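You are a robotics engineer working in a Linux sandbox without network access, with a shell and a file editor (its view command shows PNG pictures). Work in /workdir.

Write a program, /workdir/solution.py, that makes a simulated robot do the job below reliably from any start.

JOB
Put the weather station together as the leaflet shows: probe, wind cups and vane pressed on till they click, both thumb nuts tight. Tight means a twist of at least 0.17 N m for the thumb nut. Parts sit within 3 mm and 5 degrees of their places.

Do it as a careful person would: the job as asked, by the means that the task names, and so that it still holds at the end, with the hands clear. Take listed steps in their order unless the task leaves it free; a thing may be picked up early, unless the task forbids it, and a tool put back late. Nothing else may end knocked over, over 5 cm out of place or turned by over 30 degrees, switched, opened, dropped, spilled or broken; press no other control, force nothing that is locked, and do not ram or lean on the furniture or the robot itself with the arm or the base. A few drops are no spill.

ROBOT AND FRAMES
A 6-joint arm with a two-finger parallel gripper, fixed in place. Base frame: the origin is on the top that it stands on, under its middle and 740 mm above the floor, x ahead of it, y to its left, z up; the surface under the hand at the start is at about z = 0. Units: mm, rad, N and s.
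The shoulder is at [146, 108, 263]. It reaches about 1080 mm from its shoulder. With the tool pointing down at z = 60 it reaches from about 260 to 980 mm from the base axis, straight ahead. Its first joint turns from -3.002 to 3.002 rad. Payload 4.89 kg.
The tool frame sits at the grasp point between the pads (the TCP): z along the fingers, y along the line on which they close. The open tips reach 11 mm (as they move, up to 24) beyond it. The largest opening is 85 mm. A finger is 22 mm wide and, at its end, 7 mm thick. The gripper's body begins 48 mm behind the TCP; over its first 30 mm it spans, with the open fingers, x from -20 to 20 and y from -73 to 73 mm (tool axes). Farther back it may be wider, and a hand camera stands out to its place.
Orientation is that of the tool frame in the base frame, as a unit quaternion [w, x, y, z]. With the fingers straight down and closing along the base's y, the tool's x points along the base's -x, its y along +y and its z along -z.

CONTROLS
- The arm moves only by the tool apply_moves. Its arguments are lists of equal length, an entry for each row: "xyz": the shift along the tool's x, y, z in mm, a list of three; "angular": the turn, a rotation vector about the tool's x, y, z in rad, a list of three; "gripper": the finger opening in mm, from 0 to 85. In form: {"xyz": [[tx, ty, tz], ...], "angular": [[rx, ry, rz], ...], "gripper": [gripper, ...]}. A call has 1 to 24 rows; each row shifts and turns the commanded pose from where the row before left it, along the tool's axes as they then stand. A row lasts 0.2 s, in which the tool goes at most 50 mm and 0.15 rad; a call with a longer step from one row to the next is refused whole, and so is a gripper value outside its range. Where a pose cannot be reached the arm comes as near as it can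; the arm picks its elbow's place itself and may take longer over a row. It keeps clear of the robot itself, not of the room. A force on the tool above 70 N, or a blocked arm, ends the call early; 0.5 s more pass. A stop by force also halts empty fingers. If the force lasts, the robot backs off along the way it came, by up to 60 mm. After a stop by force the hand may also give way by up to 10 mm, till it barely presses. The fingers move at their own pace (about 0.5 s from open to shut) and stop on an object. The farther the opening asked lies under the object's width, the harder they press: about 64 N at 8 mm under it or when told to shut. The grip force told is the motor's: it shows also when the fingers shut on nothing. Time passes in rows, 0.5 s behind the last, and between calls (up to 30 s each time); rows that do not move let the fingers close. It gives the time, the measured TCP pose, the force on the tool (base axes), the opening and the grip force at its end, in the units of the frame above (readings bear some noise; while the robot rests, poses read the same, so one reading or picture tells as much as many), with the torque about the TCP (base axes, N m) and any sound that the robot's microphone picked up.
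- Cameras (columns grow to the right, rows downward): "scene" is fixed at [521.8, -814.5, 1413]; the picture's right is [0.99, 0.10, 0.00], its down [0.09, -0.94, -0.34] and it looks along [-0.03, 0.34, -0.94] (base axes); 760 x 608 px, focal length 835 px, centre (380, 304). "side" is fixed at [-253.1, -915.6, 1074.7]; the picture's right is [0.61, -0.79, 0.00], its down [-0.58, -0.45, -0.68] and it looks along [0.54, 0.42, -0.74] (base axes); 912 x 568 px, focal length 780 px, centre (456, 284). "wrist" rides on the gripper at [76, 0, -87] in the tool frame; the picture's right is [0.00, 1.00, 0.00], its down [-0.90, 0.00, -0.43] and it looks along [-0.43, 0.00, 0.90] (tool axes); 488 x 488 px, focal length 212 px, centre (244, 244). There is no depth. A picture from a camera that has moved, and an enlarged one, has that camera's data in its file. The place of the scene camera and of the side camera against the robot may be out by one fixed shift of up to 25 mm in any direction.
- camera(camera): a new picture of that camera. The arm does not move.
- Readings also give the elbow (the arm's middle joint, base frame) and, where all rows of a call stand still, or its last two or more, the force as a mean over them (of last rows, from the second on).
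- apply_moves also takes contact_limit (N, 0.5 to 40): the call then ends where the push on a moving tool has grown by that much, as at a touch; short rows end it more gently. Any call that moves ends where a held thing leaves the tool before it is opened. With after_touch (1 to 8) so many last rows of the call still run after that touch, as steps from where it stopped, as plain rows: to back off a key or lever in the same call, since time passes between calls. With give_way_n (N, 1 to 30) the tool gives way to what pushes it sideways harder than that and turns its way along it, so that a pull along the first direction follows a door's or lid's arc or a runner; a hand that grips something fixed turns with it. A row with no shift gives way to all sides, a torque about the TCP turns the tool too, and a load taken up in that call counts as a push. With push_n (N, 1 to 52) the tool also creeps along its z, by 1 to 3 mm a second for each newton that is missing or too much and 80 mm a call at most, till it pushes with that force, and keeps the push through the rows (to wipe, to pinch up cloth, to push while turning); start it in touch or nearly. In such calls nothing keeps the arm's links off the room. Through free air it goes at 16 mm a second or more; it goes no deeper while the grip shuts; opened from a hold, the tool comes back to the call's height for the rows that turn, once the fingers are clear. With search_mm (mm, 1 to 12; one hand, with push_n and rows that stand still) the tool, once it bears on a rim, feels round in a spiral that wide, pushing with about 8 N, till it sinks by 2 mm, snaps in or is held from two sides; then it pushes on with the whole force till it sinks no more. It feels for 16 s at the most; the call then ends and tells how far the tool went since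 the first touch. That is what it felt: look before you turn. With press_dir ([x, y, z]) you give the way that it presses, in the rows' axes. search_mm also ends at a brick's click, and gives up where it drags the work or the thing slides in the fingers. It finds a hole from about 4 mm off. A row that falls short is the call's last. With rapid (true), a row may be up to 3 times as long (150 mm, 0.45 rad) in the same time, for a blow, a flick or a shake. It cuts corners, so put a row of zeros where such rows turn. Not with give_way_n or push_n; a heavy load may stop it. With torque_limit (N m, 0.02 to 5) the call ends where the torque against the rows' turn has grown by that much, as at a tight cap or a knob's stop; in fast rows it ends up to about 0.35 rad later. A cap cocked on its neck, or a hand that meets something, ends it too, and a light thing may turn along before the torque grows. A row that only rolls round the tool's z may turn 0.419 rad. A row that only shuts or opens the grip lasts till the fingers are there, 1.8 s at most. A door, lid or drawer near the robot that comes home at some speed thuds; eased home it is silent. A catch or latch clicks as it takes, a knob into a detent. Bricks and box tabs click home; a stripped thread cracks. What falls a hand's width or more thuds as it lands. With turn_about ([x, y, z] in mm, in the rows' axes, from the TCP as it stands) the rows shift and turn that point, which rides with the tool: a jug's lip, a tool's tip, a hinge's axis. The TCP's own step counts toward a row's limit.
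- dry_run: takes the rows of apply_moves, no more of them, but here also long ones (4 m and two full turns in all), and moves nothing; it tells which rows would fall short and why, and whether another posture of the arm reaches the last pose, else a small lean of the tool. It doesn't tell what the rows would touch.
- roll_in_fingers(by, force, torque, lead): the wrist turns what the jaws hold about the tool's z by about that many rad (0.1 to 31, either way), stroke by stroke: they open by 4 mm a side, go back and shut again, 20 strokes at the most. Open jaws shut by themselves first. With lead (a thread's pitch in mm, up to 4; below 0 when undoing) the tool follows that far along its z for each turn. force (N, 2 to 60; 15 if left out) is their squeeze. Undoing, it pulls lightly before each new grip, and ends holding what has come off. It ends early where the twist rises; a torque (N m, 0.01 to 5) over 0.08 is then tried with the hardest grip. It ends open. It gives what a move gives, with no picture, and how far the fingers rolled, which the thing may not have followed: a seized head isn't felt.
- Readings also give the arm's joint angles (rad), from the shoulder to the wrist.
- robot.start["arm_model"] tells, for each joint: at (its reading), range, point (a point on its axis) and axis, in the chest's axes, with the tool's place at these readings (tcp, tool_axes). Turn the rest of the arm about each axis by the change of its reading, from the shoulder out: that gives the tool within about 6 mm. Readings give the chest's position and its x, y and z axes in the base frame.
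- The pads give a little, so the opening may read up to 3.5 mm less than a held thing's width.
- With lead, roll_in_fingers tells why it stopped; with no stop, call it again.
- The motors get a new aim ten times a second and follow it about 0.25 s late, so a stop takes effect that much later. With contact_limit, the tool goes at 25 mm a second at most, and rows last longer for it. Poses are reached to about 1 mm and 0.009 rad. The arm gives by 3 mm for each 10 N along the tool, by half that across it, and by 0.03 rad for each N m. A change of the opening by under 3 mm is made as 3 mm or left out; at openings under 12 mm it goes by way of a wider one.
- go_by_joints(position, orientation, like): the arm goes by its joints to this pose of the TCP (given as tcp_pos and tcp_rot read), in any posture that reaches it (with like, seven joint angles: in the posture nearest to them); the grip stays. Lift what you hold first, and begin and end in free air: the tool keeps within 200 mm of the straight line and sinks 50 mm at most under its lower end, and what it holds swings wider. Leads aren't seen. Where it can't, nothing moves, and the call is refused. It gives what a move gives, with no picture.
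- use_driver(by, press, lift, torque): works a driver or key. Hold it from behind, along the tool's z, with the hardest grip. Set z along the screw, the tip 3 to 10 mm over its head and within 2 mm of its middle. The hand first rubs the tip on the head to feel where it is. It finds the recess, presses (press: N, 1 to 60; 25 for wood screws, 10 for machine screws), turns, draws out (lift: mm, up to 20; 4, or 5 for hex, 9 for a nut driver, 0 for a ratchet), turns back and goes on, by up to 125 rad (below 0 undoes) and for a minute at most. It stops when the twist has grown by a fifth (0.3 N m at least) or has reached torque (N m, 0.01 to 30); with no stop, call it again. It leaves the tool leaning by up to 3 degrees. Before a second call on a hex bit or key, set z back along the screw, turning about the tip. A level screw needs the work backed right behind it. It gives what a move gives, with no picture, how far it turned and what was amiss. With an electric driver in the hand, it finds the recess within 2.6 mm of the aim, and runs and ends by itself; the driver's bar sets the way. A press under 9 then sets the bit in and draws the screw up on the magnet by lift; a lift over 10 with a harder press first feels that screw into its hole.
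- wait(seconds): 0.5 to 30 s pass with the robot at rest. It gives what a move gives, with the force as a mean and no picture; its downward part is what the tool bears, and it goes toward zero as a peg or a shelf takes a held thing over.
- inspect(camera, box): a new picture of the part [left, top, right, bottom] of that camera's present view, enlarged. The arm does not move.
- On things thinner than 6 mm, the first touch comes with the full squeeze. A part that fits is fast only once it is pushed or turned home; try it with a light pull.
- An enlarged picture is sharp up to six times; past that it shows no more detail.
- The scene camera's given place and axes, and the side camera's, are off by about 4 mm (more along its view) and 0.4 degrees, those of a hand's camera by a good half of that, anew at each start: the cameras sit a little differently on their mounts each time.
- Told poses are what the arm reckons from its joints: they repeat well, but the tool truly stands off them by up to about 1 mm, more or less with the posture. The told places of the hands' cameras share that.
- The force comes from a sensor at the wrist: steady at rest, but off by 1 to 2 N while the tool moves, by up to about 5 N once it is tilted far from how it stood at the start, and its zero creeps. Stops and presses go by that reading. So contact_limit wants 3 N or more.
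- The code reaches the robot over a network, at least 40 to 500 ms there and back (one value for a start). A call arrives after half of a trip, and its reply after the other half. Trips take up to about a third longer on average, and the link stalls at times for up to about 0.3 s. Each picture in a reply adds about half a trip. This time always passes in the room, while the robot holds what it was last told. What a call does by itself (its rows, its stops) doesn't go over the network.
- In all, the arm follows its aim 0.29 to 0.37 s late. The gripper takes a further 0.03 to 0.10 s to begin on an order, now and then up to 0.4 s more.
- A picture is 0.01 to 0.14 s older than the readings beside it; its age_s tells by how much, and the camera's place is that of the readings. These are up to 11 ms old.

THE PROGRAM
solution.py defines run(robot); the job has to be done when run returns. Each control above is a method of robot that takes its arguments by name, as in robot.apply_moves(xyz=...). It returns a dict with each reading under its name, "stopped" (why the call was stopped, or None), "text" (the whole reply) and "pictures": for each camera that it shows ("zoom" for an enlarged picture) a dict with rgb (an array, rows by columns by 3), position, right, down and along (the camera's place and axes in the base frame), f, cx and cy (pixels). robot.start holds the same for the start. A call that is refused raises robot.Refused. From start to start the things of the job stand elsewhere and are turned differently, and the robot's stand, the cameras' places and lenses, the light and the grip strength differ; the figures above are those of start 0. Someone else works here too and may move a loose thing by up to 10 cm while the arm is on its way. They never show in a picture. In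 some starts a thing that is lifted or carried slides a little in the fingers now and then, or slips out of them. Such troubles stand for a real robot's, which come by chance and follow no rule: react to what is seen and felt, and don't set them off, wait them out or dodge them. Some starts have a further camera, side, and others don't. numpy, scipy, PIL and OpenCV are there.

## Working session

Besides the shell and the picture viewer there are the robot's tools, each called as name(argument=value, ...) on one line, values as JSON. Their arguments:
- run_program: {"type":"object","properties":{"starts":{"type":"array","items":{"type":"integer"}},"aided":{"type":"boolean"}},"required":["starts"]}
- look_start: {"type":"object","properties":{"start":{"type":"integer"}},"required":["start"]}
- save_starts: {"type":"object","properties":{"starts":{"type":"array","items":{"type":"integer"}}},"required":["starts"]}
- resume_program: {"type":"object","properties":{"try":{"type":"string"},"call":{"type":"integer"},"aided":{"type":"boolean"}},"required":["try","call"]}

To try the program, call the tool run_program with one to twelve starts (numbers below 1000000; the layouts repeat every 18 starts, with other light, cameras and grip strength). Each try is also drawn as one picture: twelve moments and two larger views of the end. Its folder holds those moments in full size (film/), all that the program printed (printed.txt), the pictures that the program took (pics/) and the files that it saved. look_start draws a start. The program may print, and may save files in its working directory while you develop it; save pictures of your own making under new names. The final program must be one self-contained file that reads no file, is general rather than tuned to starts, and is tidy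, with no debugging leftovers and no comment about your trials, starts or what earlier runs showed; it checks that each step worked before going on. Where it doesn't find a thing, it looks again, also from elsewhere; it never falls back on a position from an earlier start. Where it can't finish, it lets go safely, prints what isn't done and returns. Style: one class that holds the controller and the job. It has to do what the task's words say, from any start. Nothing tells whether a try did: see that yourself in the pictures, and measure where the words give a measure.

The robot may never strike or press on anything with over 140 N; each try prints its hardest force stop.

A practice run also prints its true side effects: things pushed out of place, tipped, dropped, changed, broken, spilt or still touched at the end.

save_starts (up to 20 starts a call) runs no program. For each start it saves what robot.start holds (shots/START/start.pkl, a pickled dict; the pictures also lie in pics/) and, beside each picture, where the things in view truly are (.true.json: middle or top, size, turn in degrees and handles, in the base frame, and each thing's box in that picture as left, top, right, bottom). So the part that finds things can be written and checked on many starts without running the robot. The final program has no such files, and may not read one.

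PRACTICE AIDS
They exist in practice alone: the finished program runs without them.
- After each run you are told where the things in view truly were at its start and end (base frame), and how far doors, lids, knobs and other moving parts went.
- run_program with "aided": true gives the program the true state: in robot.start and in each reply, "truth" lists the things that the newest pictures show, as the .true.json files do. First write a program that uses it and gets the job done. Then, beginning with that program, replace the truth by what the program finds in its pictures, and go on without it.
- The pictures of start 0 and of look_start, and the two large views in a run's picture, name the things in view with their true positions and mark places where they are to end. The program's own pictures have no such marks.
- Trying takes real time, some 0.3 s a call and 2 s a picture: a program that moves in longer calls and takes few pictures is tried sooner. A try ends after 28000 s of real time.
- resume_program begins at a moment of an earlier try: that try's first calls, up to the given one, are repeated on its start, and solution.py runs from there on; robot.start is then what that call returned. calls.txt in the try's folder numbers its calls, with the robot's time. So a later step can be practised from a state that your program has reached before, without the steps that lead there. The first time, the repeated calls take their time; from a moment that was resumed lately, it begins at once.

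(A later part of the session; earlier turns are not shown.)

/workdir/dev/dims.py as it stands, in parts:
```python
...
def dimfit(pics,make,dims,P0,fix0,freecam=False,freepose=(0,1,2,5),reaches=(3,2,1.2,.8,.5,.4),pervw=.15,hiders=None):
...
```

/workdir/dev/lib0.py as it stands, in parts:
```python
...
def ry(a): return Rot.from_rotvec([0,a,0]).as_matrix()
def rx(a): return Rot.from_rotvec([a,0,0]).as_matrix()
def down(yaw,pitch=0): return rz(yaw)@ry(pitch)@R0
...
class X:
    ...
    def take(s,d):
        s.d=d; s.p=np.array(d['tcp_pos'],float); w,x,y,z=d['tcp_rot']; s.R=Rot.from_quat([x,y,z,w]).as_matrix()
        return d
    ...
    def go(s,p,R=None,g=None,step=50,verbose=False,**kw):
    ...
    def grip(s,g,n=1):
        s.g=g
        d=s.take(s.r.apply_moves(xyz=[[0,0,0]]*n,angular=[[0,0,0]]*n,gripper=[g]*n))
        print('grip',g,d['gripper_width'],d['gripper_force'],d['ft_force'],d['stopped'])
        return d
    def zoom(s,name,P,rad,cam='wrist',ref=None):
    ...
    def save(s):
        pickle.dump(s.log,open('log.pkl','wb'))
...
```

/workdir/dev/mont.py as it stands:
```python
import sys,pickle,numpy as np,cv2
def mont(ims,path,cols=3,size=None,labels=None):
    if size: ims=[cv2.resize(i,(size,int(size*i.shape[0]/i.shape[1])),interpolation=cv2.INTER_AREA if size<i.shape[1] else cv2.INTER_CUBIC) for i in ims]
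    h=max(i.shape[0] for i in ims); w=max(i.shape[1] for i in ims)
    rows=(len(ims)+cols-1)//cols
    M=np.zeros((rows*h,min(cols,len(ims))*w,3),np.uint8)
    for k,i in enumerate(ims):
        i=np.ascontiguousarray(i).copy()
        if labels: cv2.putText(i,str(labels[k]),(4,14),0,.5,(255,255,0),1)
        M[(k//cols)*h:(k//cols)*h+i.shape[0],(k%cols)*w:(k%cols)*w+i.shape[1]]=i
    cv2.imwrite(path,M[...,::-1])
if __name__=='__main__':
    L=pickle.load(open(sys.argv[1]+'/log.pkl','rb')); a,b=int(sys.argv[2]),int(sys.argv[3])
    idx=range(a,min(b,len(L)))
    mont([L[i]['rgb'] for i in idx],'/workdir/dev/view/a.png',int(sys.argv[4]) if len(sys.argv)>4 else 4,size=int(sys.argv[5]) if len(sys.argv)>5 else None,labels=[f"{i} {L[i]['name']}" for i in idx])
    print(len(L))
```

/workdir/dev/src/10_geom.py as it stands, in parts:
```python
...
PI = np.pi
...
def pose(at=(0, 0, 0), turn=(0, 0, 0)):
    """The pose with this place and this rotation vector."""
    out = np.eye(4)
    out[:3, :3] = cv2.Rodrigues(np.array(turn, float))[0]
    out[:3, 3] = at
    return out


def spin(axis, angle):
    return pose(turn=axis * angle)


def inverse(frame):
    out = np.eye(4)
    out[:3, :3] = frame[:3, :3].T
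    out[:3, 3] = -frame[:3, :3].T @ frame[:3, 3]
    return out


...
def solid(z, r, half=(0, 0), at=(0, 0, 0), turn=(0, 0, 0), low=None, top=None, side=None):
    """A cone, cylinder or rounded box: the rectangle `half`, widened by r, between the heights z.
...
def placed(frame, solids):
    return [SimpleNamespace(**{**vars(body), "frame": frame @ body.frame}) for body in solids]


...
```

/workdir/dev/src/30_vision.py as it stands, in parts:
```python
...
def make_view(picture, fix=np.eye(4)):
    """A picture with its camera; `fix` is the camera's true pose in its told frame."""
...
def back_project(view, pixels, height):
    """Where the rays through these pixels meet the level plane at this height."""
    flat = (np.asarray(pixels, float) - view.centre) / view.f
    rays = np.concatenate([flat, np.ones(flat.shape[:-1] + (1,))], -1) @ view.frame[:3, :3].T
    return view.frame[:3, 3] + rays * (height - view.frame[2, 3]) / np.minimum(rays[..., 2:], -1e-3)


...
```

View /workdir/dev/view/a.png

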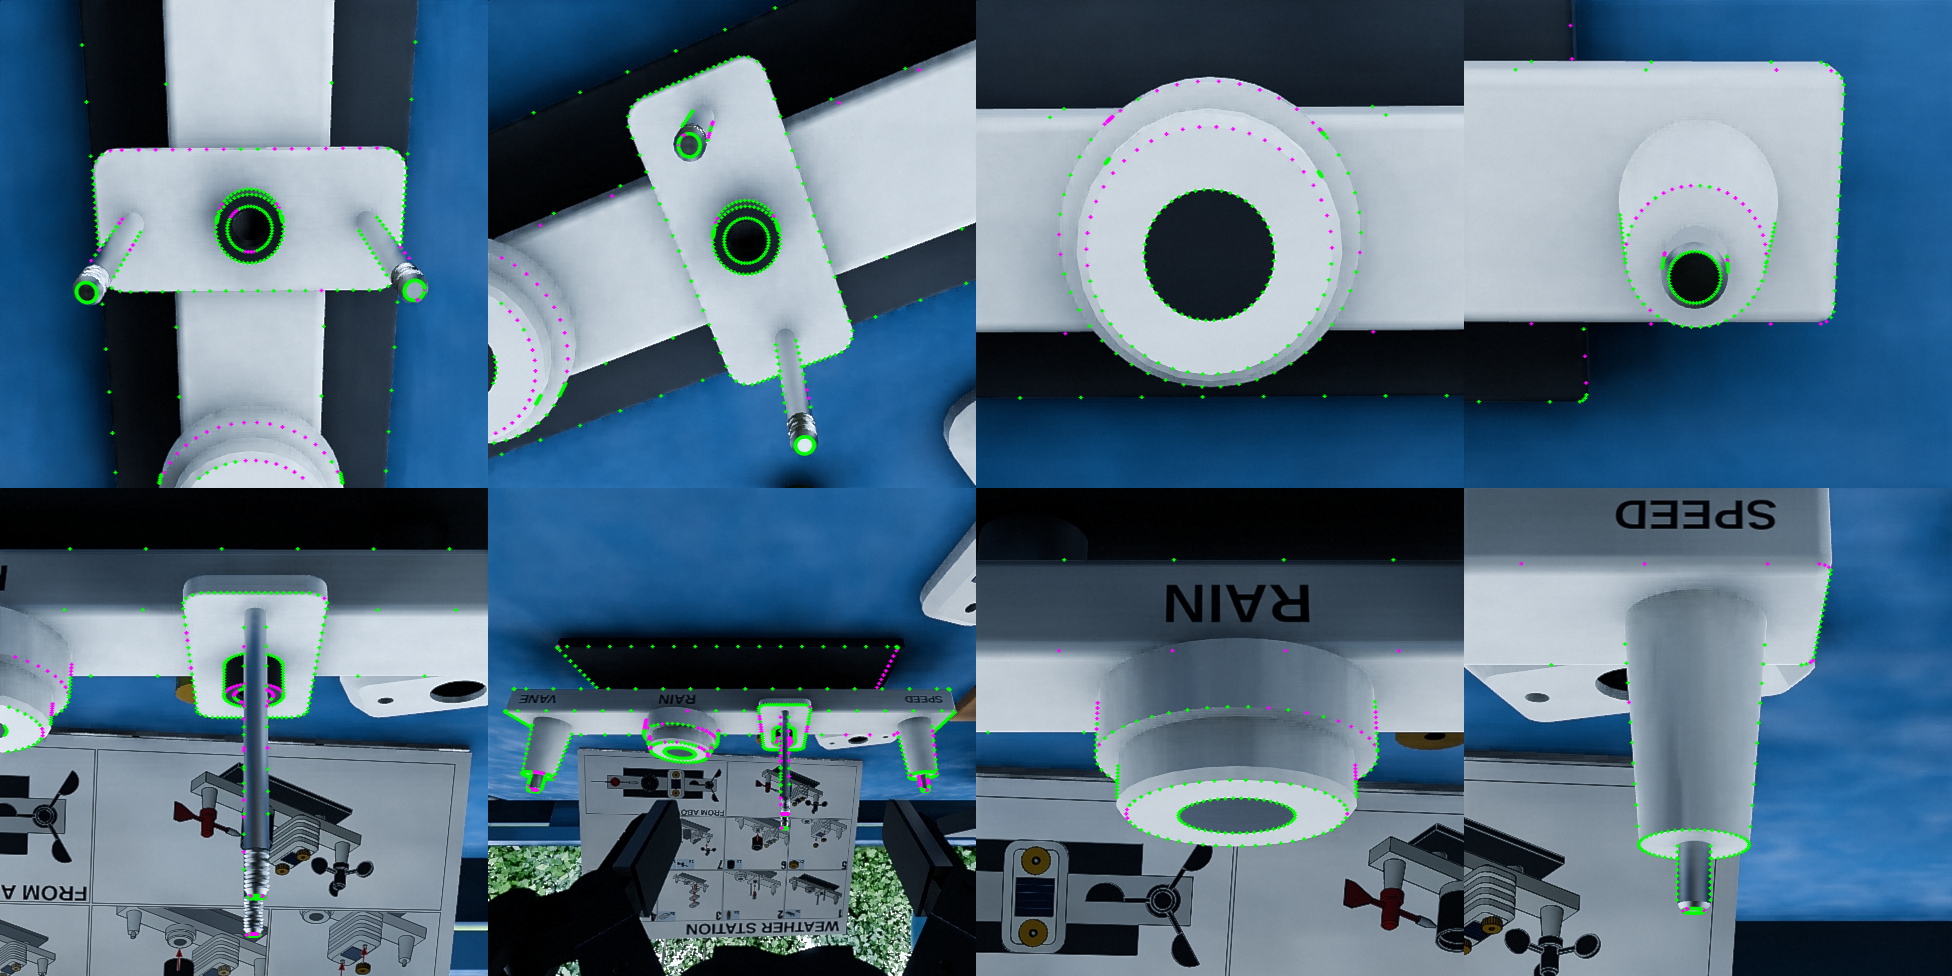

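```bash
cd /workdir; cat > dev/d2.py <<'EOF'
exec(open('/workdir/dev/dims.py').read())
L=pickle.load(open('/workdir/runs/004_start0/log.pkl','rb')); fix=pickle.load(open('/workdir/dev/fix0.pkl','rb'))
out=[]
def plate(d):
    return [solid((d.z0,d.z1),d.r,(d.hx-d.r,d.hy-d.r),low=1,top=1),solid((d.z1,d.z2),(d.r,d.r2),(d.hx-d.r,d.hy-d.r),top=1),solid(d.z2,d.c,top=-1)]+[solid(d.z2,d.h,at=(0,y,0),top=-1) for y in(-d.y,d.y)]
F,_,d,ims=dimfit(L[12:15],plate,dict(z0=2,z1=10,z2=16,r=13,r2=7,hx=27,hy=50,c=11.5,h=3.7,y=32),pose([239.3,-332.9,.8],Z*np.radians(13.3)),fix); out+=ims[1:]
def lid(d):
    return [solid((d.z0,d.z1),d.r,(d.hx-d.r,d.hy-d.r),low=1,top=1),solid((d.z1,d.z2),(d.r,d.r2),(d.hx-d.r,d.hy-d.r),top=1),solid((d.z2,d.z3),0.01,(d.a,d.b),top=-1)]+[solid(d.z2,d.h,at=(0,y,0),top=-1) for y in(-d.y,d.y)]
F,_,d,ims=dimfit(L[15:18],lid,dict(z0=2,z1=10,z2=16,z3=17.5,r=13,r2=7,hx=27,hy=50,a=16,b=17,h=3.7,y=32),pose([339,-370,.8],Z*np.radians(165.1)),fix); out+=ims[1:]
def probe(d):
    return [solid((d.z0,d.z1),(d.r0,d.r1),low=0,side=0),solid((d.z1,11),d.r1,side=0),solid((d.z2,d.z3),d.r2,low=0,top=0,side=0),solid((d.z3,d.z4),d.r3,side=0),solid((d.z4,d.z5),(d.r3,d.r4),top=0,side=0)]
ax=np.array([np.sin(np.radians(-34)),-np.cos(np.radians(-34)),0]); P=spin(Z,np.radians(-34))@spin(X,PI/2); P[:3,3]=np.array([96.7,-292,8.5])-23*P[:3,2]
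F,_,d,ims=dimfit(L[18:21],probe,dict(z0=0,z1=2,z2=10,z3=30,z4=43,z5=46,r0=3,r1=4.5,r2=7.5,r3=7,r4=4.5),P,fix,freepose=(0,1,2,3,4)); out+=ims[:3]; print(F[:3,2])
def holder(d):
    return [solid((0,d.z1),2,(d.h-2,d.h-2),top=0),solid((d.z1,d.z2),d.r,top=0,side=0),solid(d.z2,d.c,top=-1)]
F,_,d,ims=dimfit(L[21:24],holder,dict(z1=10,z2=23,h=28,r=11,c=5),pose([251,-210,.8]),fix); out+=ims[1:2]
def nut(d):
    return [solid((d.z0,d.z),d.r,low=0,top=0,side=0),solid(d.z,d.c,top=-1)]
F,_,d,ims=dimfit(L[24:27],nut,dict(z0=0,z=14,r=12.2,c=3.3),pose([576.2,-433.8,1.2]),fix); out+=ims[1:]
def funnel(d):
    return [solid((d.z0,d.z),d.r,low=0,top=0,side=0),solid(d.z,d.c,top=0)]
F,_,d,ims=dimfit(L[30:33],funnel,dict(z0=0,z=60,r=30,c=26),pose([812,-250,1.3]),fix); out+=ims[1:2]
def wheel(d):
    S=[solid((d.z0,d.z1),d.r0,low=0,top=0,side=0),solid((d.z1,d.z2),d.r1,side=0,top=0),solid((d.z2,d.z3),(d.r1,d.r2),top=0)]
    for k in range(3):
        a=[solid((0,d.cr*.38),(d.cr,d.cr*.924),low=0,side=0),solid((d.cr*.38,d.cr*.707),(d.cr*.924,d.cr*.707),side=0),solid((d.cr*.707,d.cr*.924),(d.cr*.707,d.cr*.38),side=0)]
        S+=placed(spin(Z,k*2*PI/3)@pose((d.cx,d.cy,d.cz),X*PI/2*SG),a)+placed(spin(Z,k*2*PI/3)@pose((0,0,d.cz),Y*PI/2),[solid((10,38),d.ar,side=0)])
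    return S
SG=1
F,_,d,ims=dimfit(L[27:30],wheel,dict(z0=0,z1=14,z2=48,z3=50,r0=14,r1=10,r2=8,cr=16,cx=52,cy=0,cz=22,ar=2.3),pose([770.2,-391.9,1.3],Z*np.radians(178)),fix,reaches=(4,3,2,1.2,.8,.5,.4)); out+=ims[:3]
def vane(d):
    S=[solid((d.z0,d.z1),d.r0,low=0,top=0,side=0),solid((d.z1,d.z2),d.r1,side=0),solid((d.z2,d.z3),(d.r1,d.r2),top=0,side=0),solid(d.z0,d.h,top=-1)]
    S+=placed(pose((0,0,d.cz),Y*PI/2),[solid((-40,36),d.ar,side=0),solid((d.n1,d.n0),d.nr,side=0,top=0),solid((d.n2,d.n1),(d.nt,d.nr),side=0,low=0)])
    return S
P=spin(Z,np.radians(15))@spin(X,np.radians(97))@spin(Z,np.radians(-9)); P[:3,3]=(902.6,-91.7,17.5)
F,_,d,ims=dimfit(L[33:35],vane,dict(z0=0,z1=15,z2=48,z3=50,r0=15,r1=11,r2=9,h=5,cz=22,ar=3,n0=-40,n1=-55,n2=-72,nr=5.5,nt=1),P,fix,freepose=range(6),reaches=(4,3,2,1.2,.8,.5,.4)); out+=ims
print(F.round(3))
v=make_view(L[33],fix)
for px in [(848,1347),(762,1367),(751,1347),(769,1288),(783,1284)]:
    u=np.array(px)-(488,976); v2=SimpleNamespace(**vars(v)); v2.frame=spin(X,PI/2)@inverse(F)@v.frame
    if v2.frame[2,3]<0: v2.frame=spin(X,-PI/2)@inverse(F)@v.frame
    print(back_project(v2,u,1.).round(1))
mont(out,'/workdir/dev/view/a.png',4)
EOF
time python3 dev/d2.py
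```

```text
pose [ 2.3957e+02 -3.3321e+02 -1.3000e-01] [0.     0.     0.2329] fix [-0.53 -0.06 -4.39] [ 0.0018  0.0018 -0.0003] inl 0.78 shift 0.15
z0=0.88(1.64) z1=9.88(1.64) z2=16.90(1.64) r=14.86(0.11) r2=6.81(0.12) hx=27.17(0.05) hy=50.19(0.08) c=12.25(0.03) h=3.62(0.01) y=32.08(0.05)
pose [ 339.15 -370.06    0.44] [0.     0.     2.8812] fix [-0.53 -0.06 -4.39] [ 0.0018  0.0018 -0.0003] inl 0.8 shift 0.12
z0=0.80(1.44) z1=9.82(1.44) z2=16.81(1.44) z3=17.94(1.44) r=14.81(0.12) r2=6.77(0.12) hx=27.13(0.04) hy=50.15(0.06) a=15.93(0.03) b=16.93(0.03) h=3.61(0.01) y=32.05(0.04)
pose [ 106.72 -274.25    1.57] [ 1.4811 -0.4573 -0.4758] fix [-0.53 -0.06 -4.39] [ 0.0018  0.0018 -0.0003] inl 0.15 shift 0.08
z0=0.14(1.87) z1=2.00(3.00) z2=12.70(1.68) z3=28.03(1.68) z4=43.00(3.00) z5=46.00(3.00) r0=2.97(2.96) r1=4.50(2.99) r2=8.45(0.11) r3=3.48(0.19) r4=4.50(3.00)
[-0.56327984 -0.82530745  0.03979248]
pose [ 2.5109e+02 -2.0994e+02  2.2000e-01] [-0.     0.     0.001] fix [-0.53 -0.06 -4.39] [ 0.0018  0.0018 -0.0003] inl 0.77 shift 0.12
z1=9.06(1.95) z2=23.74(1.95) h=29.20(0.05) r=11.97(0.03) c=5.26(0.02)
pose [ 576.39 -433.96    2.78] [0.     0.     0.0222] fix [-0.53 -0.06 -4.39] [ 0.0018  0.0018 -0.0003] inl 0.79 shift 0.04
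z0=2.25(1.95) z=12.32(1.95) r=12.34(0.03) c=3.31(0.02)
pose [ 812.71 -250.07    1.66] [-0.  0.  0.] fix [-0.53 -0.06 -4.39] [ 0.0018  0.0018 -0.0003] inl 0.96 shift 0.1
z0=0.06(1.95) z=60.07(1.95) r=28.97(0.04) c=24.91(0.04)
pose [ 7.7055e+02 -3.9195e+02  6.9000e-01] [ 0.     -0.      3.1055] fix [-0.53 -0.06 -4.39] [ 0.0018  0.0018 -0.0003] inl 0.7 shift 0.13
z0=1.10(1.30) z1=13.49(1.30) z2=48.00(1.30) z3=51.07(1.30) r0=14.87(0.03) r1=10.97(0.03) r2=7.98(0.03) cr=16.87(0.02) cx=50.03(0.06) cy=1.97(0.06) cz=20.13(1.30) ar=2.03(0.04)
pose [902.85 -91.3   18.69] [1.667  0.3346 0.0767] fix [-0.53 -0.06 -4.39] [ 0.0018  0.0018 -0.0003] inl 0.78 shift 0.17
z0=0.65(1.30) z1=13.18(1.30) z2=47.55(1.30) z3=51.09(1.31) r0=15.19(0.04) r1=11.21(0.05) r2=6.95(0.32) h=5.96(0.09) cz=22.41(1.30) ar=3.37(0.08) n0=-44.00(0.12) n1=-59.49(0.39) n2=-74.01(0.16) nr=5.26(0.05) nt=-0.00(0.03)
[[ 9.54000e-01  1.73000e-01  2.45000e-01  9.02847e+02]
 [ 2.62000e-01 -8.70000e-02 -9.61000e-01 -9.12980e+01]
 [-1.45000e-01  9.81000e-01 -1.28000e-01  1.86850e+01]
 [ 0.00000e+00  0.00000e+00  0.00000e+00  1.00000e+00]]
[74.1 -6.3  1. ]
[ 74.6 -44.7   1. ]
[ 61.1 -44.5   1. ]
[ 31.9 -25.5   1. ]
[ 31.8 -19.8   1. ]
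real	0m5.614s
user	0m6.884s
sys	0m0.200s
```

View /workdir/dev/view/a.png

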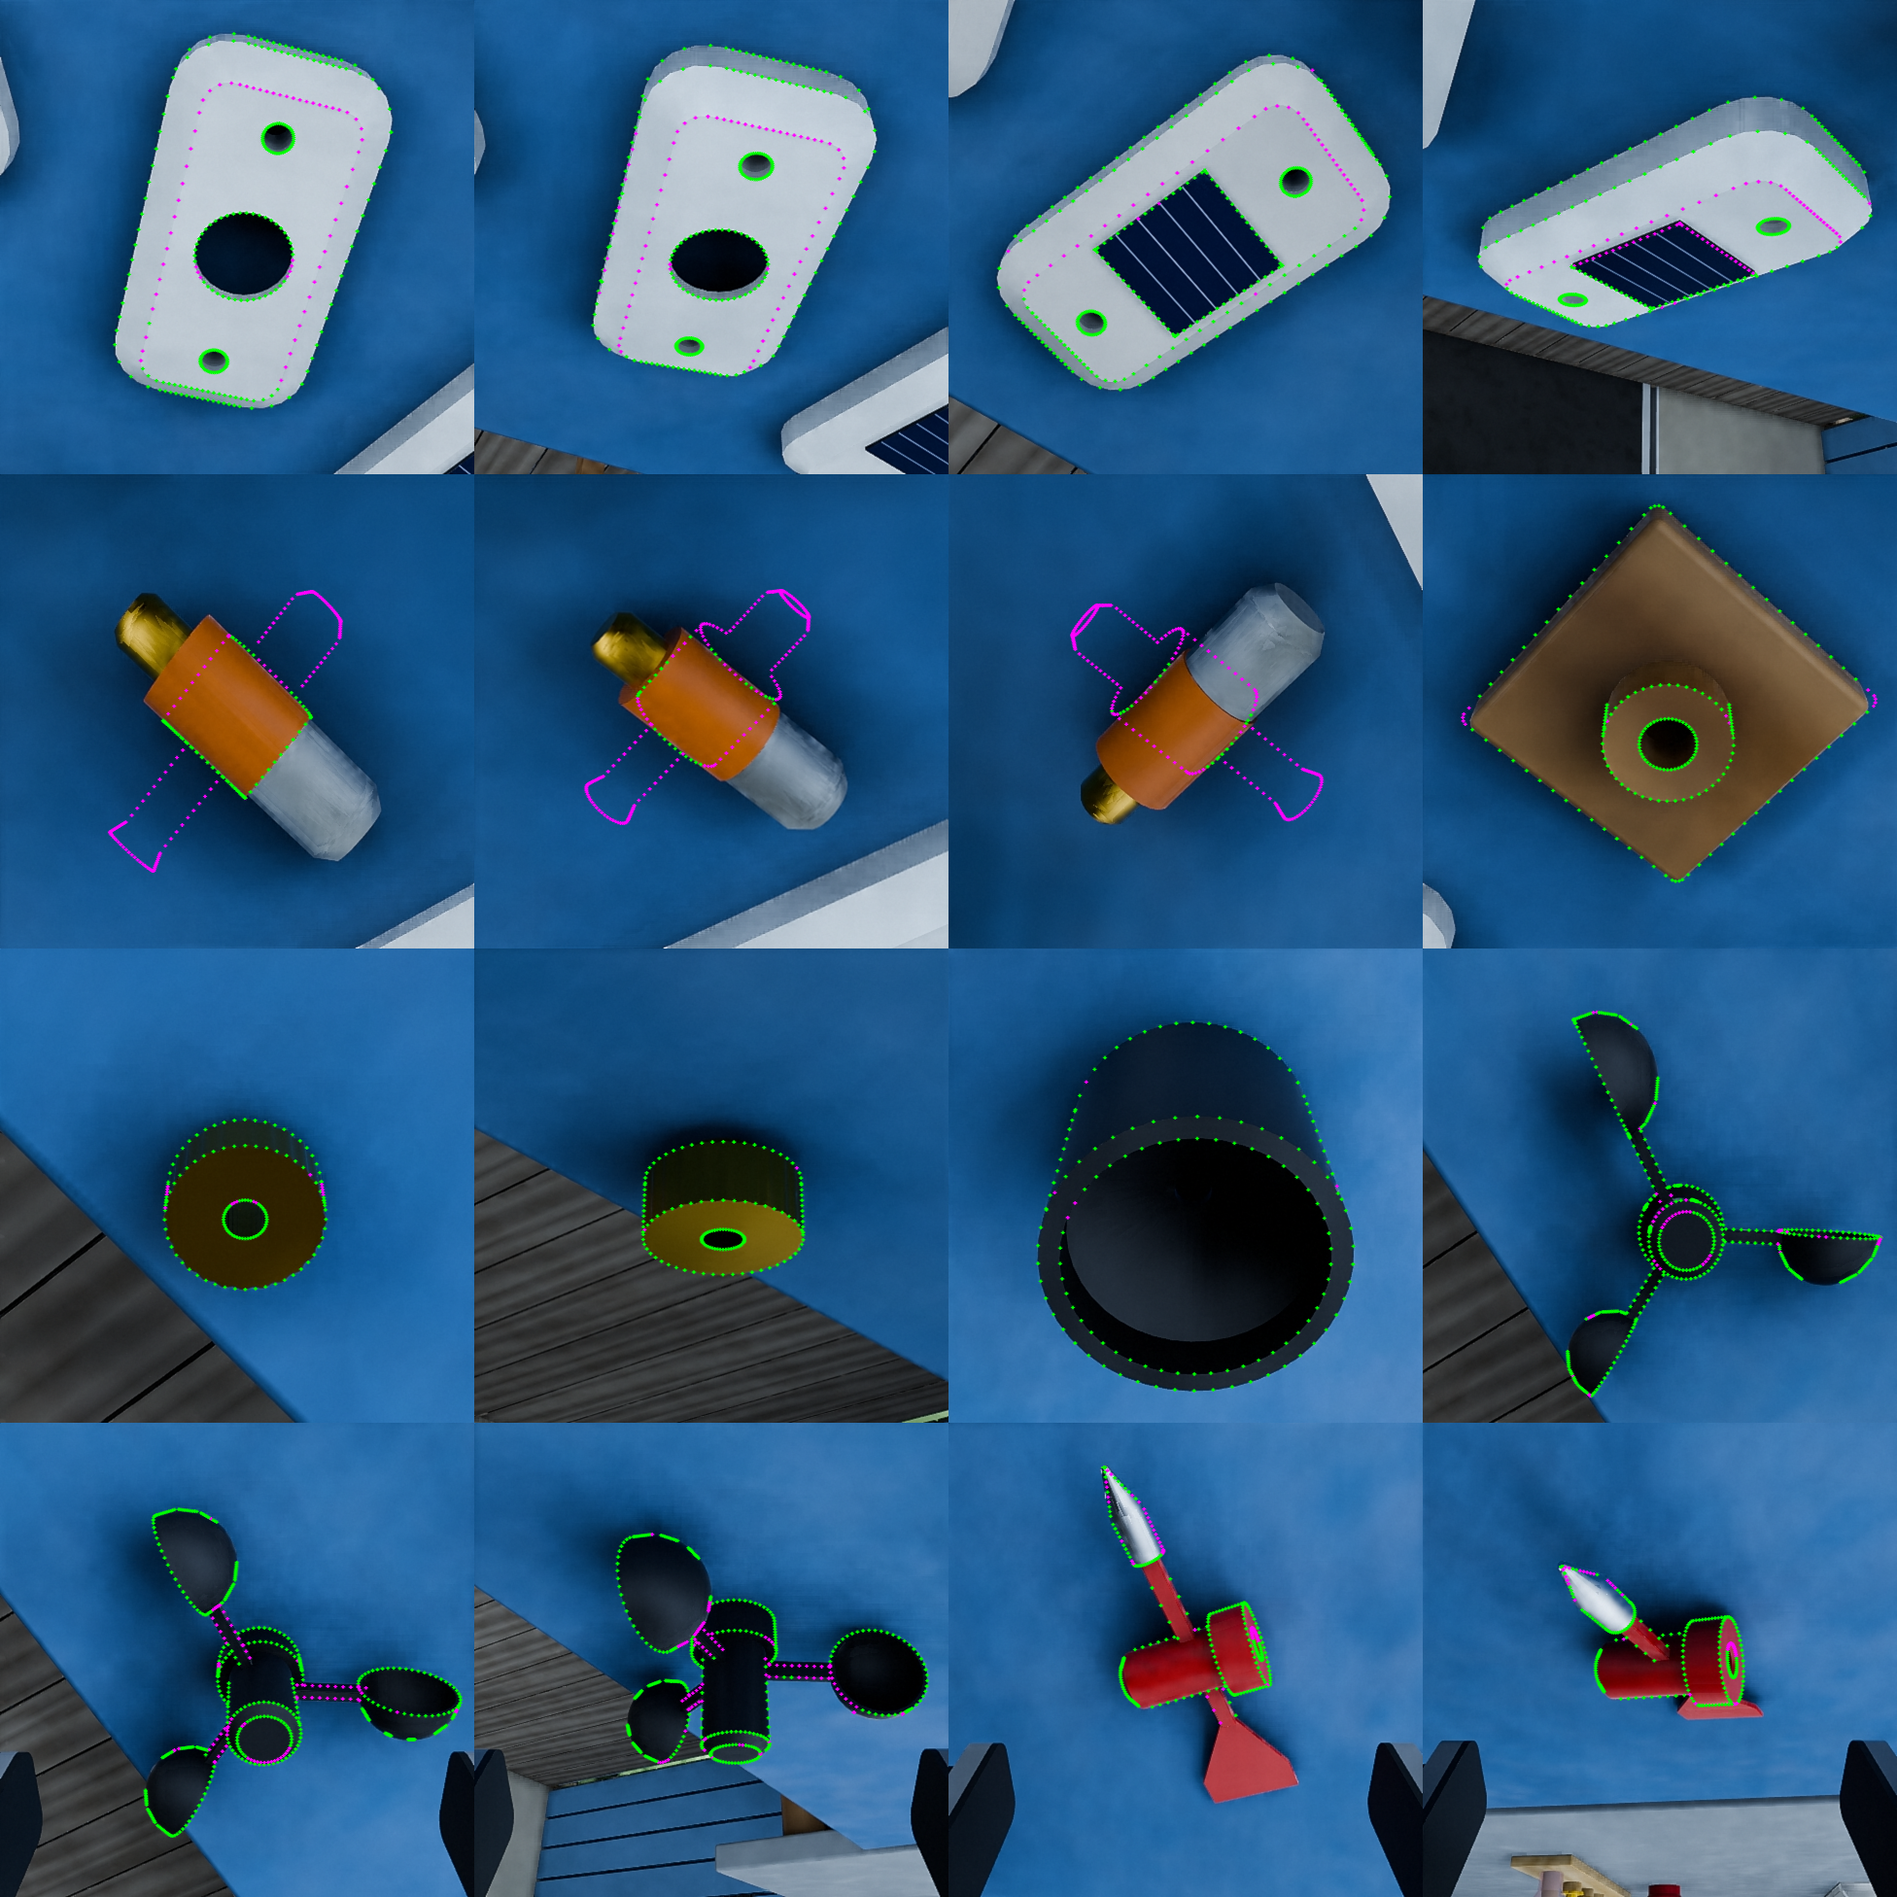

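```bash
cd /workdir; cat > dev/d3.py <<'EOF'
exec(open('/workdir/dev/dims.py').read())
L=pickle.load(open('/workdir/runs/004_start0/log.pkl','rb')); fix=pickle.load(open('/workdir/dev/fix0.pkl','rb'))
def probe(d):
    return [solid((0,d.z1),(d.r0,d.r1),low=0,side=0),solid((d.z1,11),d.r1,side=0),solid((d.z2,d.z3),d.r2,low=0,top=0,side=0),solid((d.z3,d.z4),d.r3,side=0),solid((d.z4,d.z5),(d.r3,d.r4),top=0,side=0)]
P=spin(Z,np.radians(-34+90))@spin(X,PI/2); P[:3,3]=np.array([96.7,-292,8.5])-23*P[:3,2]
F,_,d,ims=dimfit(L[18:21],probe,dict(z1=2,z2=10,z3=30,z4=43,z5=46,r0=3,r1=4.5,r2=7.5,r3=7,r4=4.5),P,fix,freepose=(0,1,2,3,4)); print(F[:3,2])
mont(ims,'/workdir/dev/view/a.png',4)
EOF
python3 dev/d3.py
cat > dev/e2.py <<'EOF'
def run(robot):
    s=X(robot)
    aim=[s.p.copy(),s.R.copy()]
    def mv(dp,rv=(0,0,0),n=1,g=85,**kw):
        xyz=[];an=[]
        for i in range(n):
            xyz.append((aim[1].T@np.array(dp,float)/n).tolist()); r=aim[1].T@np.array(rv,float)/n; an.append(r.tolist()); aim[1]=aim[1]@Rot.from_rotvec(r).as_matrix()
        aim[0]=aim[0]+dp; p0=s.p.copy()
        d=s.take(robot.apply_moves(xyz=xyz,angular=an,gripper=[g]*n,**kw))
        print(np.round(dp,2),np.round(rv,3),'moved',np.round(s.p-p0,1),'err',np.round(s.p-aim[0],1),np.round(Rot.from_matrix(s.R@aim[1].T).as_rotvec()*1000).astype(int),d['ft_force'],d['gripper_width'],d['t'],d['stopped'])
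        return d
    try:
        mv([0,0,0]); mv([220,0,0],n=5); mv([0,0,-200],n=5); mv([0,0,0]); s.take(robot.wait(seconds=2)); print(s.p-aim[0])
        for i in range(5): mv([.3,0,0])
        for i in range(4): mv([-.3,0,0])
        for i in range(3): mv([0,.5,0])
        for i in range(3): mv([0,-.5,0])
        for i in range(3): mv([0,0,-5])
        mv([0,0,15]); mv([0,0,-15],n=6); mv([0,0,15],n=6)
        for i in range(3): mv([0,0,0],[.004,0,0])
        for i in range(3): mv([0,0,0],[-.004,0,0])
        for g in (85,70,54,40,25,15,0):
            mv([0,0,0],g=g)
            s.zoom('fing%d'%g,s.p+s.R@[0,0,0],90)
        for g in (0,25,54,85):
            s.go([700,-164,34 if g<60 else 22],down(0),g=g); s.grip(g)
            d=s.go([700,-164,0],contact_limit=3,step=2,verbose=(g==0))
            d=s.take(robot.wait(seconds=.5)); print('  touch',g,s.p,d['ft_force'])
            d=s.take(robot.apply_moves(xyz=[[0,0,1]],angular=[[0,0,0]],gripper=[g])); print('  +1',s.p,d['ft_force'])
            d=s.take(robot.apply_moves(xyz=[[0,0,1]],angular=[[0,0,0]],gripper=[g])); print('  +1',s.p,d['ft_force'])
            s.go([700,-164,40])
        s.go([700,-164,120],down(0))
        s.zoom('hand',s.p+[0,0,70],130,'side'); s.zoom('hand',s.p+[0,0,70],130,'scene')
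        s.go([700,-300,300],down(-0.8,0)); s.go([700,-300,300],down(-1.57,0)@rx(0)); s.go([600,-300,330],rx(-1.2)@down(-1.57,0))
        s.zoom('hand',s.p-s.R[:,2]*80,130,'scene')
        s.go([600,-300,330],ry(-1.3)@down(0,0)); s.grip(25)
        s.zoom('hand',s.p-s.R[:,2]*80,130,'scene')
        s.zoom('stand',[0,0,80],260,'scene');s.zoom('stand',[0,0,80],260,'side')
        d=robot.dry_run(xyz=[[0,0,100],[0,0,900]],angular=[[0,0,0]]*2,gripper=[85]*2); print(d)
    finally: s.save()
EOF
cat dev/lib0.py dev/e2.py > solution.py
```

```text
pose [  77.99 -279.21    8.69] [1.4371 0.7582 0.7564] fix [-0.53 -0.06 -4.39] [ 0.0018  0.0018 -0.0003] inl 0.92 shift 0.23
z1=1.39(0.11) z2=8.92(0.04) z3=28.91(0.06) z4=42.95(0.13) z5=46.01(0.08) r0=3.13(0.07) r1=4.28(0.04) r2=7.56(0.03) r3=7.02(0.03) r4=5.01(0.05)
[ 0.82544482 -0.56447765 -0.002416  ]
```

run_program(starts=[0], aided=true)

```text
start 0: the program ran to its end; ended at 118 s after 87 calls; force stops 0; side effects: none; picture: runs/005_start0/film.png
truly, at the start (base frame, mm): weather station base middle [503.0, -250.0, 66.0], turned 0.0 degrees; louver plate middle [368.0, -141.0, 8.0], turned 107.0 degrees; louver plate middle [238.0, -333.0, 8.0], turned 13.0 degrees; louver plate middle [126.0, -351.0, 8.0], turned 126.0 degrees; solar lid middle [338.0, -370.0, 9.0], turned 165.0 degrees; rain funnel middle [812.0, -251.0, 30.0], turned 124.0 degrees; temperature probe middle [96.0, -292.0, 8.0], turned -34.0 degrees; thumb nut middle [481.0, -134.0, 7.0], turned -12.0 degrees; thumb nut middle [575.0, -434.0, 7.0], turned -162.0 degrees; wind cup wheel middle [756.0, -392.0, 25.0], turned 178.0 degrees; wind vane middle [908.0, -117.0, 14.0], turned 15.0 degrees; weather station leaflet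 middle [553.0, 37.0, 133.0], turned -7.0 degrees; probe holder middle [250.0, -210.0, 12.0], turned 0.0 degrees
truly, at the end (base frame, mm): weather station base middle [503.0, -250.0, 66.0], turned 0.0 degrees; louver plate middle [368.0, -141.0, 8.0], turned 107.0 degrees; louver plate middle [238.0, -333.0, 8.0], turned 13.0 degrees; louver plate middle [126.0, -351.0, 8.0], turned 126.0 degrees; solar lid middle [338.0, -370.0, 9.0], turned 165.0 degrees; rain funnel middle [812.0, -251.0, 30.0], turned 124.0 degrees; temperature probe middle [96.0, -292.0, 8.0], turned -34.0 degrees; thumb nut middle [481.0, -134.0, 7.0], turned -12.0 degrees; thumb nut middle [575.0, -434.0, 7.0], turned -162.0 degrees; wind cup wheel middle [756.0, -392.0, 25.0], turned 178.0 degrees; wind vane middle [908.0, -117.0, 14.0], turned 15.0 degrees; weather station leaflet middle [553.0, 37.0, 133.0], turned -7.0 degrees
[ 0.    0.   -0.01] F [0.2, 0.6, 0.1] w 84.7 None t 105.3 [] 1.8
go [ 700 -300  300] err [ 0.1  0.3 -0.5] [-0.      0.0028  0.0063] F [0.0, 0.4, 0.7] w 84.7 None t 107.5 [] 1.6
go [ 600 -300  330] err [ 6.3  0.3 -2.1] [ 0.0656 -0.0055 -0.0022] F [1.5, 1.4, -0.2] w 84.7 None t 110.5 [] 2.4
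go [ 600 -300  330] err [-0.1 -0.4  0.4] [-0.0044  0.003  -0.0008] F [0.4, 0.5, 1.5] w 84.7 None t 114.4 [] 2.3
grip 25 25.5 0.0 [0.4, 0.5, 1.6] None
{'stopped': None, 'text': 'would fall short: row 2 (row 2: joint 3 at its end (1 is at the shoulder); short by 490.0 mm and 0.0 rad; no clear posture reaches the last pose from here)', 'would fall short': 'row 2 (row 2: joint 3 at its end (1 is at the shoulder); short by 490.0 mm and 0.0 rad; no clear posture reaches the last pose from here)', 'truth': [{'name': 'weather station base', 'centre': [503.0, -250.0, 66.0], 'size': [355.0, 100.0, 131.0], 'yaw': 0.0, 'tilt': 0, 'foot_top_z': [0.0, 131.0]}, {'name': 'louver plate', 'centre': [368.0, -141.0, 8.0], 'size': [54.0, 100.0, 16.0], 'yaw': 107.0, 'tilt': 0, 'foot_top_z': [0.0, 16.0]}, {'name': 'louver plate', 'centre': [238.0, -333.0, 8.0], 'size': [54.0, 100.0, 16.0], 'yaw': 13.0, 'tilt': 0, 'foot_top_z': [0.0, 16.0]}, {'name': 'louver plate', 'centre': [126.0, -351.0, 8.0], 'size': [54.0, 100.0, 16.0], 'yaw': 126.0, 'tilt': 0, 'foot_top_z': [0.0, 16.0]}, {'name': 'solar lid', 'centre': [338.0, -370.0, 9.0], 'size': [54.0, 100.0, 18.0], 'yaw': 165.0, 'tilt': 0, 'foot_top_z': [0.0, 18.0]}, {'name': 'rain funnel', 'centre': [812.0, -251.0, 30.0], 'size': [60.0, 60.0, 60.0], 'yaw': 124.0, 'tilt': 0, 'foot_top_z': [0.0, 60.0]}, {'name': 'temperature probe', 'centre': [96.0, -292.0, 8.0], 'size': [15.0, 15.0, 46.0], 'yaw': -34.0, 'tilt': 90, 'foot_top_z': [0.0, 15.0]}, {'name': 'thumb nut', 'centre': [481.0, -134.0, 7.0], 'size': [25.0, 25.0, 14.0], 'yaw': -12.0, 'tilt': 0, 'foot_top_z': [0.0, 14.0]}, {'name': 'thumb nut', 'centre': [575.0, -434.0, 7.0], 'size': [25.0, 25.0, 14.0], 'yaw': -162.0, 'tilt': 0, 'foot_top_z': [0.0, 14.0]}, {'name': 'wind cup wheel', 'centre': [756.0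, -392.0, 25.0], 'size': [107.0, 119.0, 50.0], 'yaw': 178.0, 'tilt': 0, 'foot_top_z': [0.0, 50.0]}, {'name': 'wind vane', 'centre': [908.0, -117.0, 14.0], 'size': [148.0, 31.0, 50.0], 'yaw': 15.0, 'tilt': 97, 'foot_top_z': [-15.0, 42.0]}, {'name': 'weather station leaflet', 'centre': [553.0, 37.0, 133.0], 'size': [420.0, 193.0, 265.0], 'yaw': -7.0, 'tilt': 0, 'foot_top_z': [0.0, 265.0]}], 'pictures': {}}
```

```bash
cd /workdir; head -86 runs/005_start0/printed.txt | cut -c1-150 | grep -v -E "^(chest|elbow|joint|torque|gripper_|tcp_rot|grip )"; python3 dev/mont.py runs/005_start0 0 13 5 390
```

```text
[0 0 0] [0 0 0] moved [ 0.  -0.2  0. ] err [ 0.  -0.2  0. ] [0 0 0] [-0.1, -0.1, 0.0] 85.1 1.0 None
[220   0   0] [0 0 0] moved [ 2.2e+02  3.0e-01 -1.0e-01] err [ 0.   0.1 -0.1] [0 4 0] [0.0, 0.0, -0.1] 85.1 3.0 None
[   0    0 -200] [0 0 0] moved [ 2.000e-01 -9.000e-01 -2.002e+02] err [ 0.2 -0.8 -0.3] [0 0 0] [-0.1, -0.2, 0.4] 85.1 5.0 None
[0 0 0] [0 0 0] moved [-0.2  0.1  0.2] err [ 0.  -0.7 -0.1] [0 0 0] [-0.1, 0.1, 0.4] 85.1 6.2 None
[ 0.  -0.7 -0.1]
[0.3 0.  0. ] [0 0 0] moved [0. 0. 0.] err [-0.3 -0.7 -0.1] [0 0 0] [0.0, -0.1, 0.5] 85.1 10.3 None
[0.3 0.  0. ] [0 0 0] moved [0. 0. 0.] err [-0.6 -0.7 -0.1] [0 0 0] [-0.2, 0.1, 0.5] 85.1 11.6 None
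[0.3 0.  0. ] [0 0 0] moved [ 0.8  0.3 -0.2] err [-0.1 -0.4 -0.3] [0 0 0] [-0.3, 0.1, 0.3] 85.1 12.8 None
[0.3 0.  0. ] [0 0 0] moved [ 0.1 -0.1  0.1] err [-0.3 -0.5 -0.2] [0 0 0] [-0.1, -0.1, 0.3] 85.1 14.0 None
[0.3 0.  0. ] [0 0 0] moved [0. 0. 0.] err [-0.6 -0.5 -0.2] [0 0 0] [-0.3, 0.0, 0.2] 85.1 15.2 None
[-0.3  0.   0. ] [0 0 0] moved [0. 0. 0.] err [-0.3 -0.5 -0.2] [0 0 0] [-0.1, 0.1, 0.4] 85.1 16.5 None
[-0.3  0.   0. ] [0 0 0] moved [0. 0. 0.] err [ 0.  -0.5 -0.2] [0 0 0] [-0.1, 0.0, 0.3] 85.1 17.7 None
[-0.3  0.   0. ] [0 0 0] moved [0. 0. 0.] err [ 0.3 -0.5 -0.2] [0 0 0] [-0.1, 0.1, 0.3] 85.1 19.0 None
[-0.3  0.   0. ] [0 0 0] moved [-1.  -0.2  0.1] err [-0.4 -0.7 -0.1] [0 0 0] [0.1, 0.0, 0.5] 85.1 20.1 None
[0.  0.5 0. ] [0 0 0] moved [0. 0. 0.] err [-0.4 -1.2 -0.1] [0 0 0] [0.2, 0.1, 0.3] 85.1 21.3 None
[0.  0.5 0. ] [0 0 0] moved [ 0.2  1.1 -0.1] err [-0.2 -0.6 -0.2] [0 0 0] [-0.1, -0.1, 0.1] 85.1 22.5 None
[0.  0.5 0. ] [0 0 0] moved [ 0.   0.  -0.1] err [-0.2 -1.1 -0.3] [0 0 0] [-0.1, -0.2, 0.2] 85.1 23.8 None
[ 0.  -0.5  0. ] [0 0 0] moved [0. 0. 0.] err [-0.2 -0.6 -0.3] [0 0 0] [0.0, -0.3, 0.3] 85.1 25.0 None
[ 0.  -0.5  0. ] [0 0 0] moved [0. 0. 0.] err [-0.2 -0.1 -0.3] [0 0 0] [0.1, -0.1, 0.2] 85.1 26.2 None
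[ 0.  -0.5  0. ] [0 0 0] moved [ 0.  -1.3  0.1] err [-0.2 -0.9 -0.2] [0 0 0] [0.0, -0.1, 0.4] 85.1 27.6 None
[ 0  0 -5] [0 0 0] moved [ 0.1  0.2 -4.5] err [-0.1 -0.7  0.3] [0 0 0] [-0.1, 0.3, 0.5] 85.1 28.8 None
[ 0  0 -5] [0 0 0] moved [ 0.  -0.1 -5.6] err [-0.1 -0.8 -0.3] [0 0 0] [0.3, 0.3, 0.7] 85.1 30.0 None
[ 0  0 -5] [0 0 0] moved [ 0.5 -0.2 -4.9] err [ 0.4 -1.  -0.2] [0 0 0] [0.2, 0.3, 0.3] 85.1 31.2 None
[ 0  0 15] [0 0 0] moved [-0.4  0.  15. ] err [ 0.  -1.  -0.2] [0 0 0] [0.4, 0.1, -0.3] 85.1 32.4 None
[  0   0 -15] [0 0 0] moved [  0.    0.2 -14.9] err [ 0.  -0.8 -0.1] [0 0 0] [-0.1, 0.1, 0.4] 85.1 34.5 None
[ 0  0 15] [0 0 0] moved [-0.3  0.1 15.2] err [-0.3 -0.7  0.1] [0 0 0] [0.1, -0.1, -0.1] 85.1 36.8 None
[0 0 0] [0.004 0.    0.   ] moved [ 0.   0.1 -0.2] err [-0.3 -0.6 -0.1] [-4  0  0] [0.2, -0.2, -0.1] 85.1 38.0 None
[0 0 0] [0.004 0.    0.   ] moved [0. 0. 0.] err [-0.3 -0.6 -0.1] [0 2 0] [-0.1, -0.1, -0.2] 85.1 39.2 None
[0 0 0] [0.004 0.    0.   ] moved [ 0.  -0.1  0. ] err [-0.3 -0.7 -0.1] [-4  2  0] [0.0, -0.2, -0.2] 85.1 40.4 None
[0 0 0] [-0.004  0.     0.   ] moved [0. 0. 0.] err [-0.3 -0.7 -0.1] [0 2 0] [-0.1, -0.3, -0.1] 85.1 41.6 None
[0 0 0] [-0.004  0.     0.   ] moved [0. 0. 0.] err [-0.3 -0.7 -0.1] [4 2 0] [-0.2, -0.1, -0.1] 85.1 42.9 None
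[0 0 0] [-0.004  0.     0.   ] moved [0.  0.  0.1] err [-0.3 -0.7  0. ] [0 0 0] [-0.3, -0.1, -0.1] 85.1 44.1 None
[0 0 0] [0 0 0] moved [ 0.   0.1 -0.1] err [-0.3 -0.6 -0.1] [0 0 0] [-0.1, 0.0, -0.1] 85.1 45.3 None
[0 0 0] [0 0 0] moved [0. 0. 0.] err [-0.3 -0.6 -0.1] [0 0 0] [-0.3, 0.0, -0.2] 69.9 47.4 None
[0 0 0] [0 0 0] moved [0. 0. 0.] err [-0.3 -0.6 -0.1] [0 0 0] [-0.4, -0.1, 0.0] 54.0 49.5 None
[0 0 0] [0 0 0] moved [0. 0. 0.] err [-0.3 -0.6 -0.1] [0 0 0] [-0.3, 0.0, -0.2] 40.0 51.5 None
[0 0 0] [0 0 0] moved [0. 0. 0.] err [-0.3 -0.6 -0.1] [0 0 0] [-0.4, 0.1, 0.0] 25.2 53.7 None
[0 0 0] [0 0 0] moved [0. 0. 0.] err [-0.3 -0.6 -0.1] [0 0 0] [-0.4, 0.0, -0.1] 15.2 55.8 None
[0 0 0] [0 0 0] moved [0. 0. 0.] err [-0.3 -0.6 -0.1] [0 0 0] [-0.5, 0.1, 0.2] 0.0 57.8 None
go [ 700 -164   34] err [-0.1  0.  -0.1] [ 0.    -0.002  0.002] F [0.0, 0.0, 0.9] w 0.0 None t 59.5 [] 1.0
go [ 700 -164    0] err [-0.1  0.1 25.1] [0. 0. 0.] F [0.1, 0.1, 1.3] w 0.0 stopped in row 7: the force on the tool changed by as much as was asked; t
t: 63.1
tcp_pos: [699.9, -163.9, 25.1]
ft_force: [0.1, 0.1, 1.3]
stopped in row 7: the force on the tool changed by as much as was asked; the commanded pose now lies on the row's line, as far along as the tool got
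  touch 0 [ 700.  -163.9   25.1] [-0.1, 0.0, 1.0]
  +1 [ 700.  -163.9   25.1] [-0.6, 0.3, 3.2]
  +1 [ 700.  -163.9   25.1] [-1.3, 0.7, 5.6]
go [ 700 -164   40] err [-0.3  0.2 -1.8] [0. 0. 0.] F [0.2, -0.1, -0.5] w 0.0 None t 68.5 [] 1.2
go [ 700 -164   34] err [0.6 0.3 0. ] [ 0.    -0.002  0.002] F [0.0, 0.0, 0.4] w 24.8 None t 70.3 [] 1.7
go [ 700 -164    0] err [ 0.6  0.1 24.9] [0. 0. 0.] F [-0.2, 0.0, 0.8] w 24.8 stopped in row 7: the force on the tool changed by as much as was asked;
  touch 25 [ 700.7 -163.9   24.9] [0.0, 0.0, 1.1]
  +1 [ 700.7 -163.9   24.9] [-0.6, 0.2, 3.4]
  +1 [ 700.7 -163.9   24.9] [-1.5, 0.5, 5.8]
go [ 700 -164   40] err [-0.6 -0.7 -1.8] [0. 0. 0.] F [0.0, 0.1, -0.2] w 24.8 None t 78.8 [] 1.1
go [ 700 -164   34] err [ 0.3  0.1 -0.4] [ 0.     0.006 -0.006] F [0.0, 0.2, 0.5] w 54.0 None t 80.6 [] 1.4
go [ 700 -164    0] err [ 0.6 -0.2 21.4] [0. 0. 0.] F [-0.3, 0.1, 1.5] w 54.0 stopped in row 9: the force on the tool changed by as much as was asked;
  touch 54 [ 700.6 -164.2   21.4] [-0.1, 0.2, 1.1]
  +1 [ 700.6 -164.2   21.4] [-0.7, 0.1, 3.3]
  +1 [ 700.6 -164.2   21.3] [-1.5, 0.6, 5.9]
go [ 700 -164   40] err [-0.7  0.7 -2.2] [0.    0.002 0.   ] F [-0.3, 0.2, 0.2] w 54.0 None t 89.5 [] 0.9
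go [ 700 -164   22] err [ 0.  -0.2  0.6] [ 0.    -0.002  0.004] F [0.0, 0.2, 1.1] w 84.7 None t 91.4 [] 2.2
go [ 700 -164    0] err [ 0.4 -0.3 12.2] [0. 0. 0.] F [-0.2, 0.0, 1.3] w 84.7 stopped in row 8: the force on the tool changed by as much as was asked;
  touch 85 [ 700.4 -164.3   12.2] [0.0, 0.1, 1.2]
  +1 [ 700.4 -164.4   12.1] [-0.9, 0.2, 3.5]
  +1 [ 700.4 -164.4   12.1] [-1.6, 0.6, 5.9]
go [ 700 -164   40] err [-0.5  0.  -2.3] [0. 0. 0.] F [0.1, 0.4, 0.1] w 84.7 None t 100.2 [] 0.9
go [ 700 -164  120] err [0.3 0.  0.7] [ 0.    -0.002  0.004] F [0.0, -0.1, -0.1] w 84.7 None t 101.6 [] 1.7
go [ 700 -300  300] err [-1.4  0.2 -0.2] [ 0.    0.   -0.01] F [0.2, 0.6, 0.1] w 84.7 None t 105.3 [] 1.8
go [ 700 -300  300] err [ 0.1  0.3 -0.5] [-0.      0.0028  0.0063] F [0.0, 0.4, 0.7] w 84.7 None t 107.5 [] 1.6
go [ 600 -300  330] err [ 6.3  0.3 -2.1] [ 0.0656 -0.0055 -0.0022] F [1.5, 1.4, -0.2] w 84.7 None t 110.5 [] 2.4
go [ 600 -300  330] err [-0.1 -0.4  0.4] [-0.0044  0.003  -0.0008] F [0.4, 0.5, 1.5] w 84.7 None t 114.4 [] 2.3
13
```

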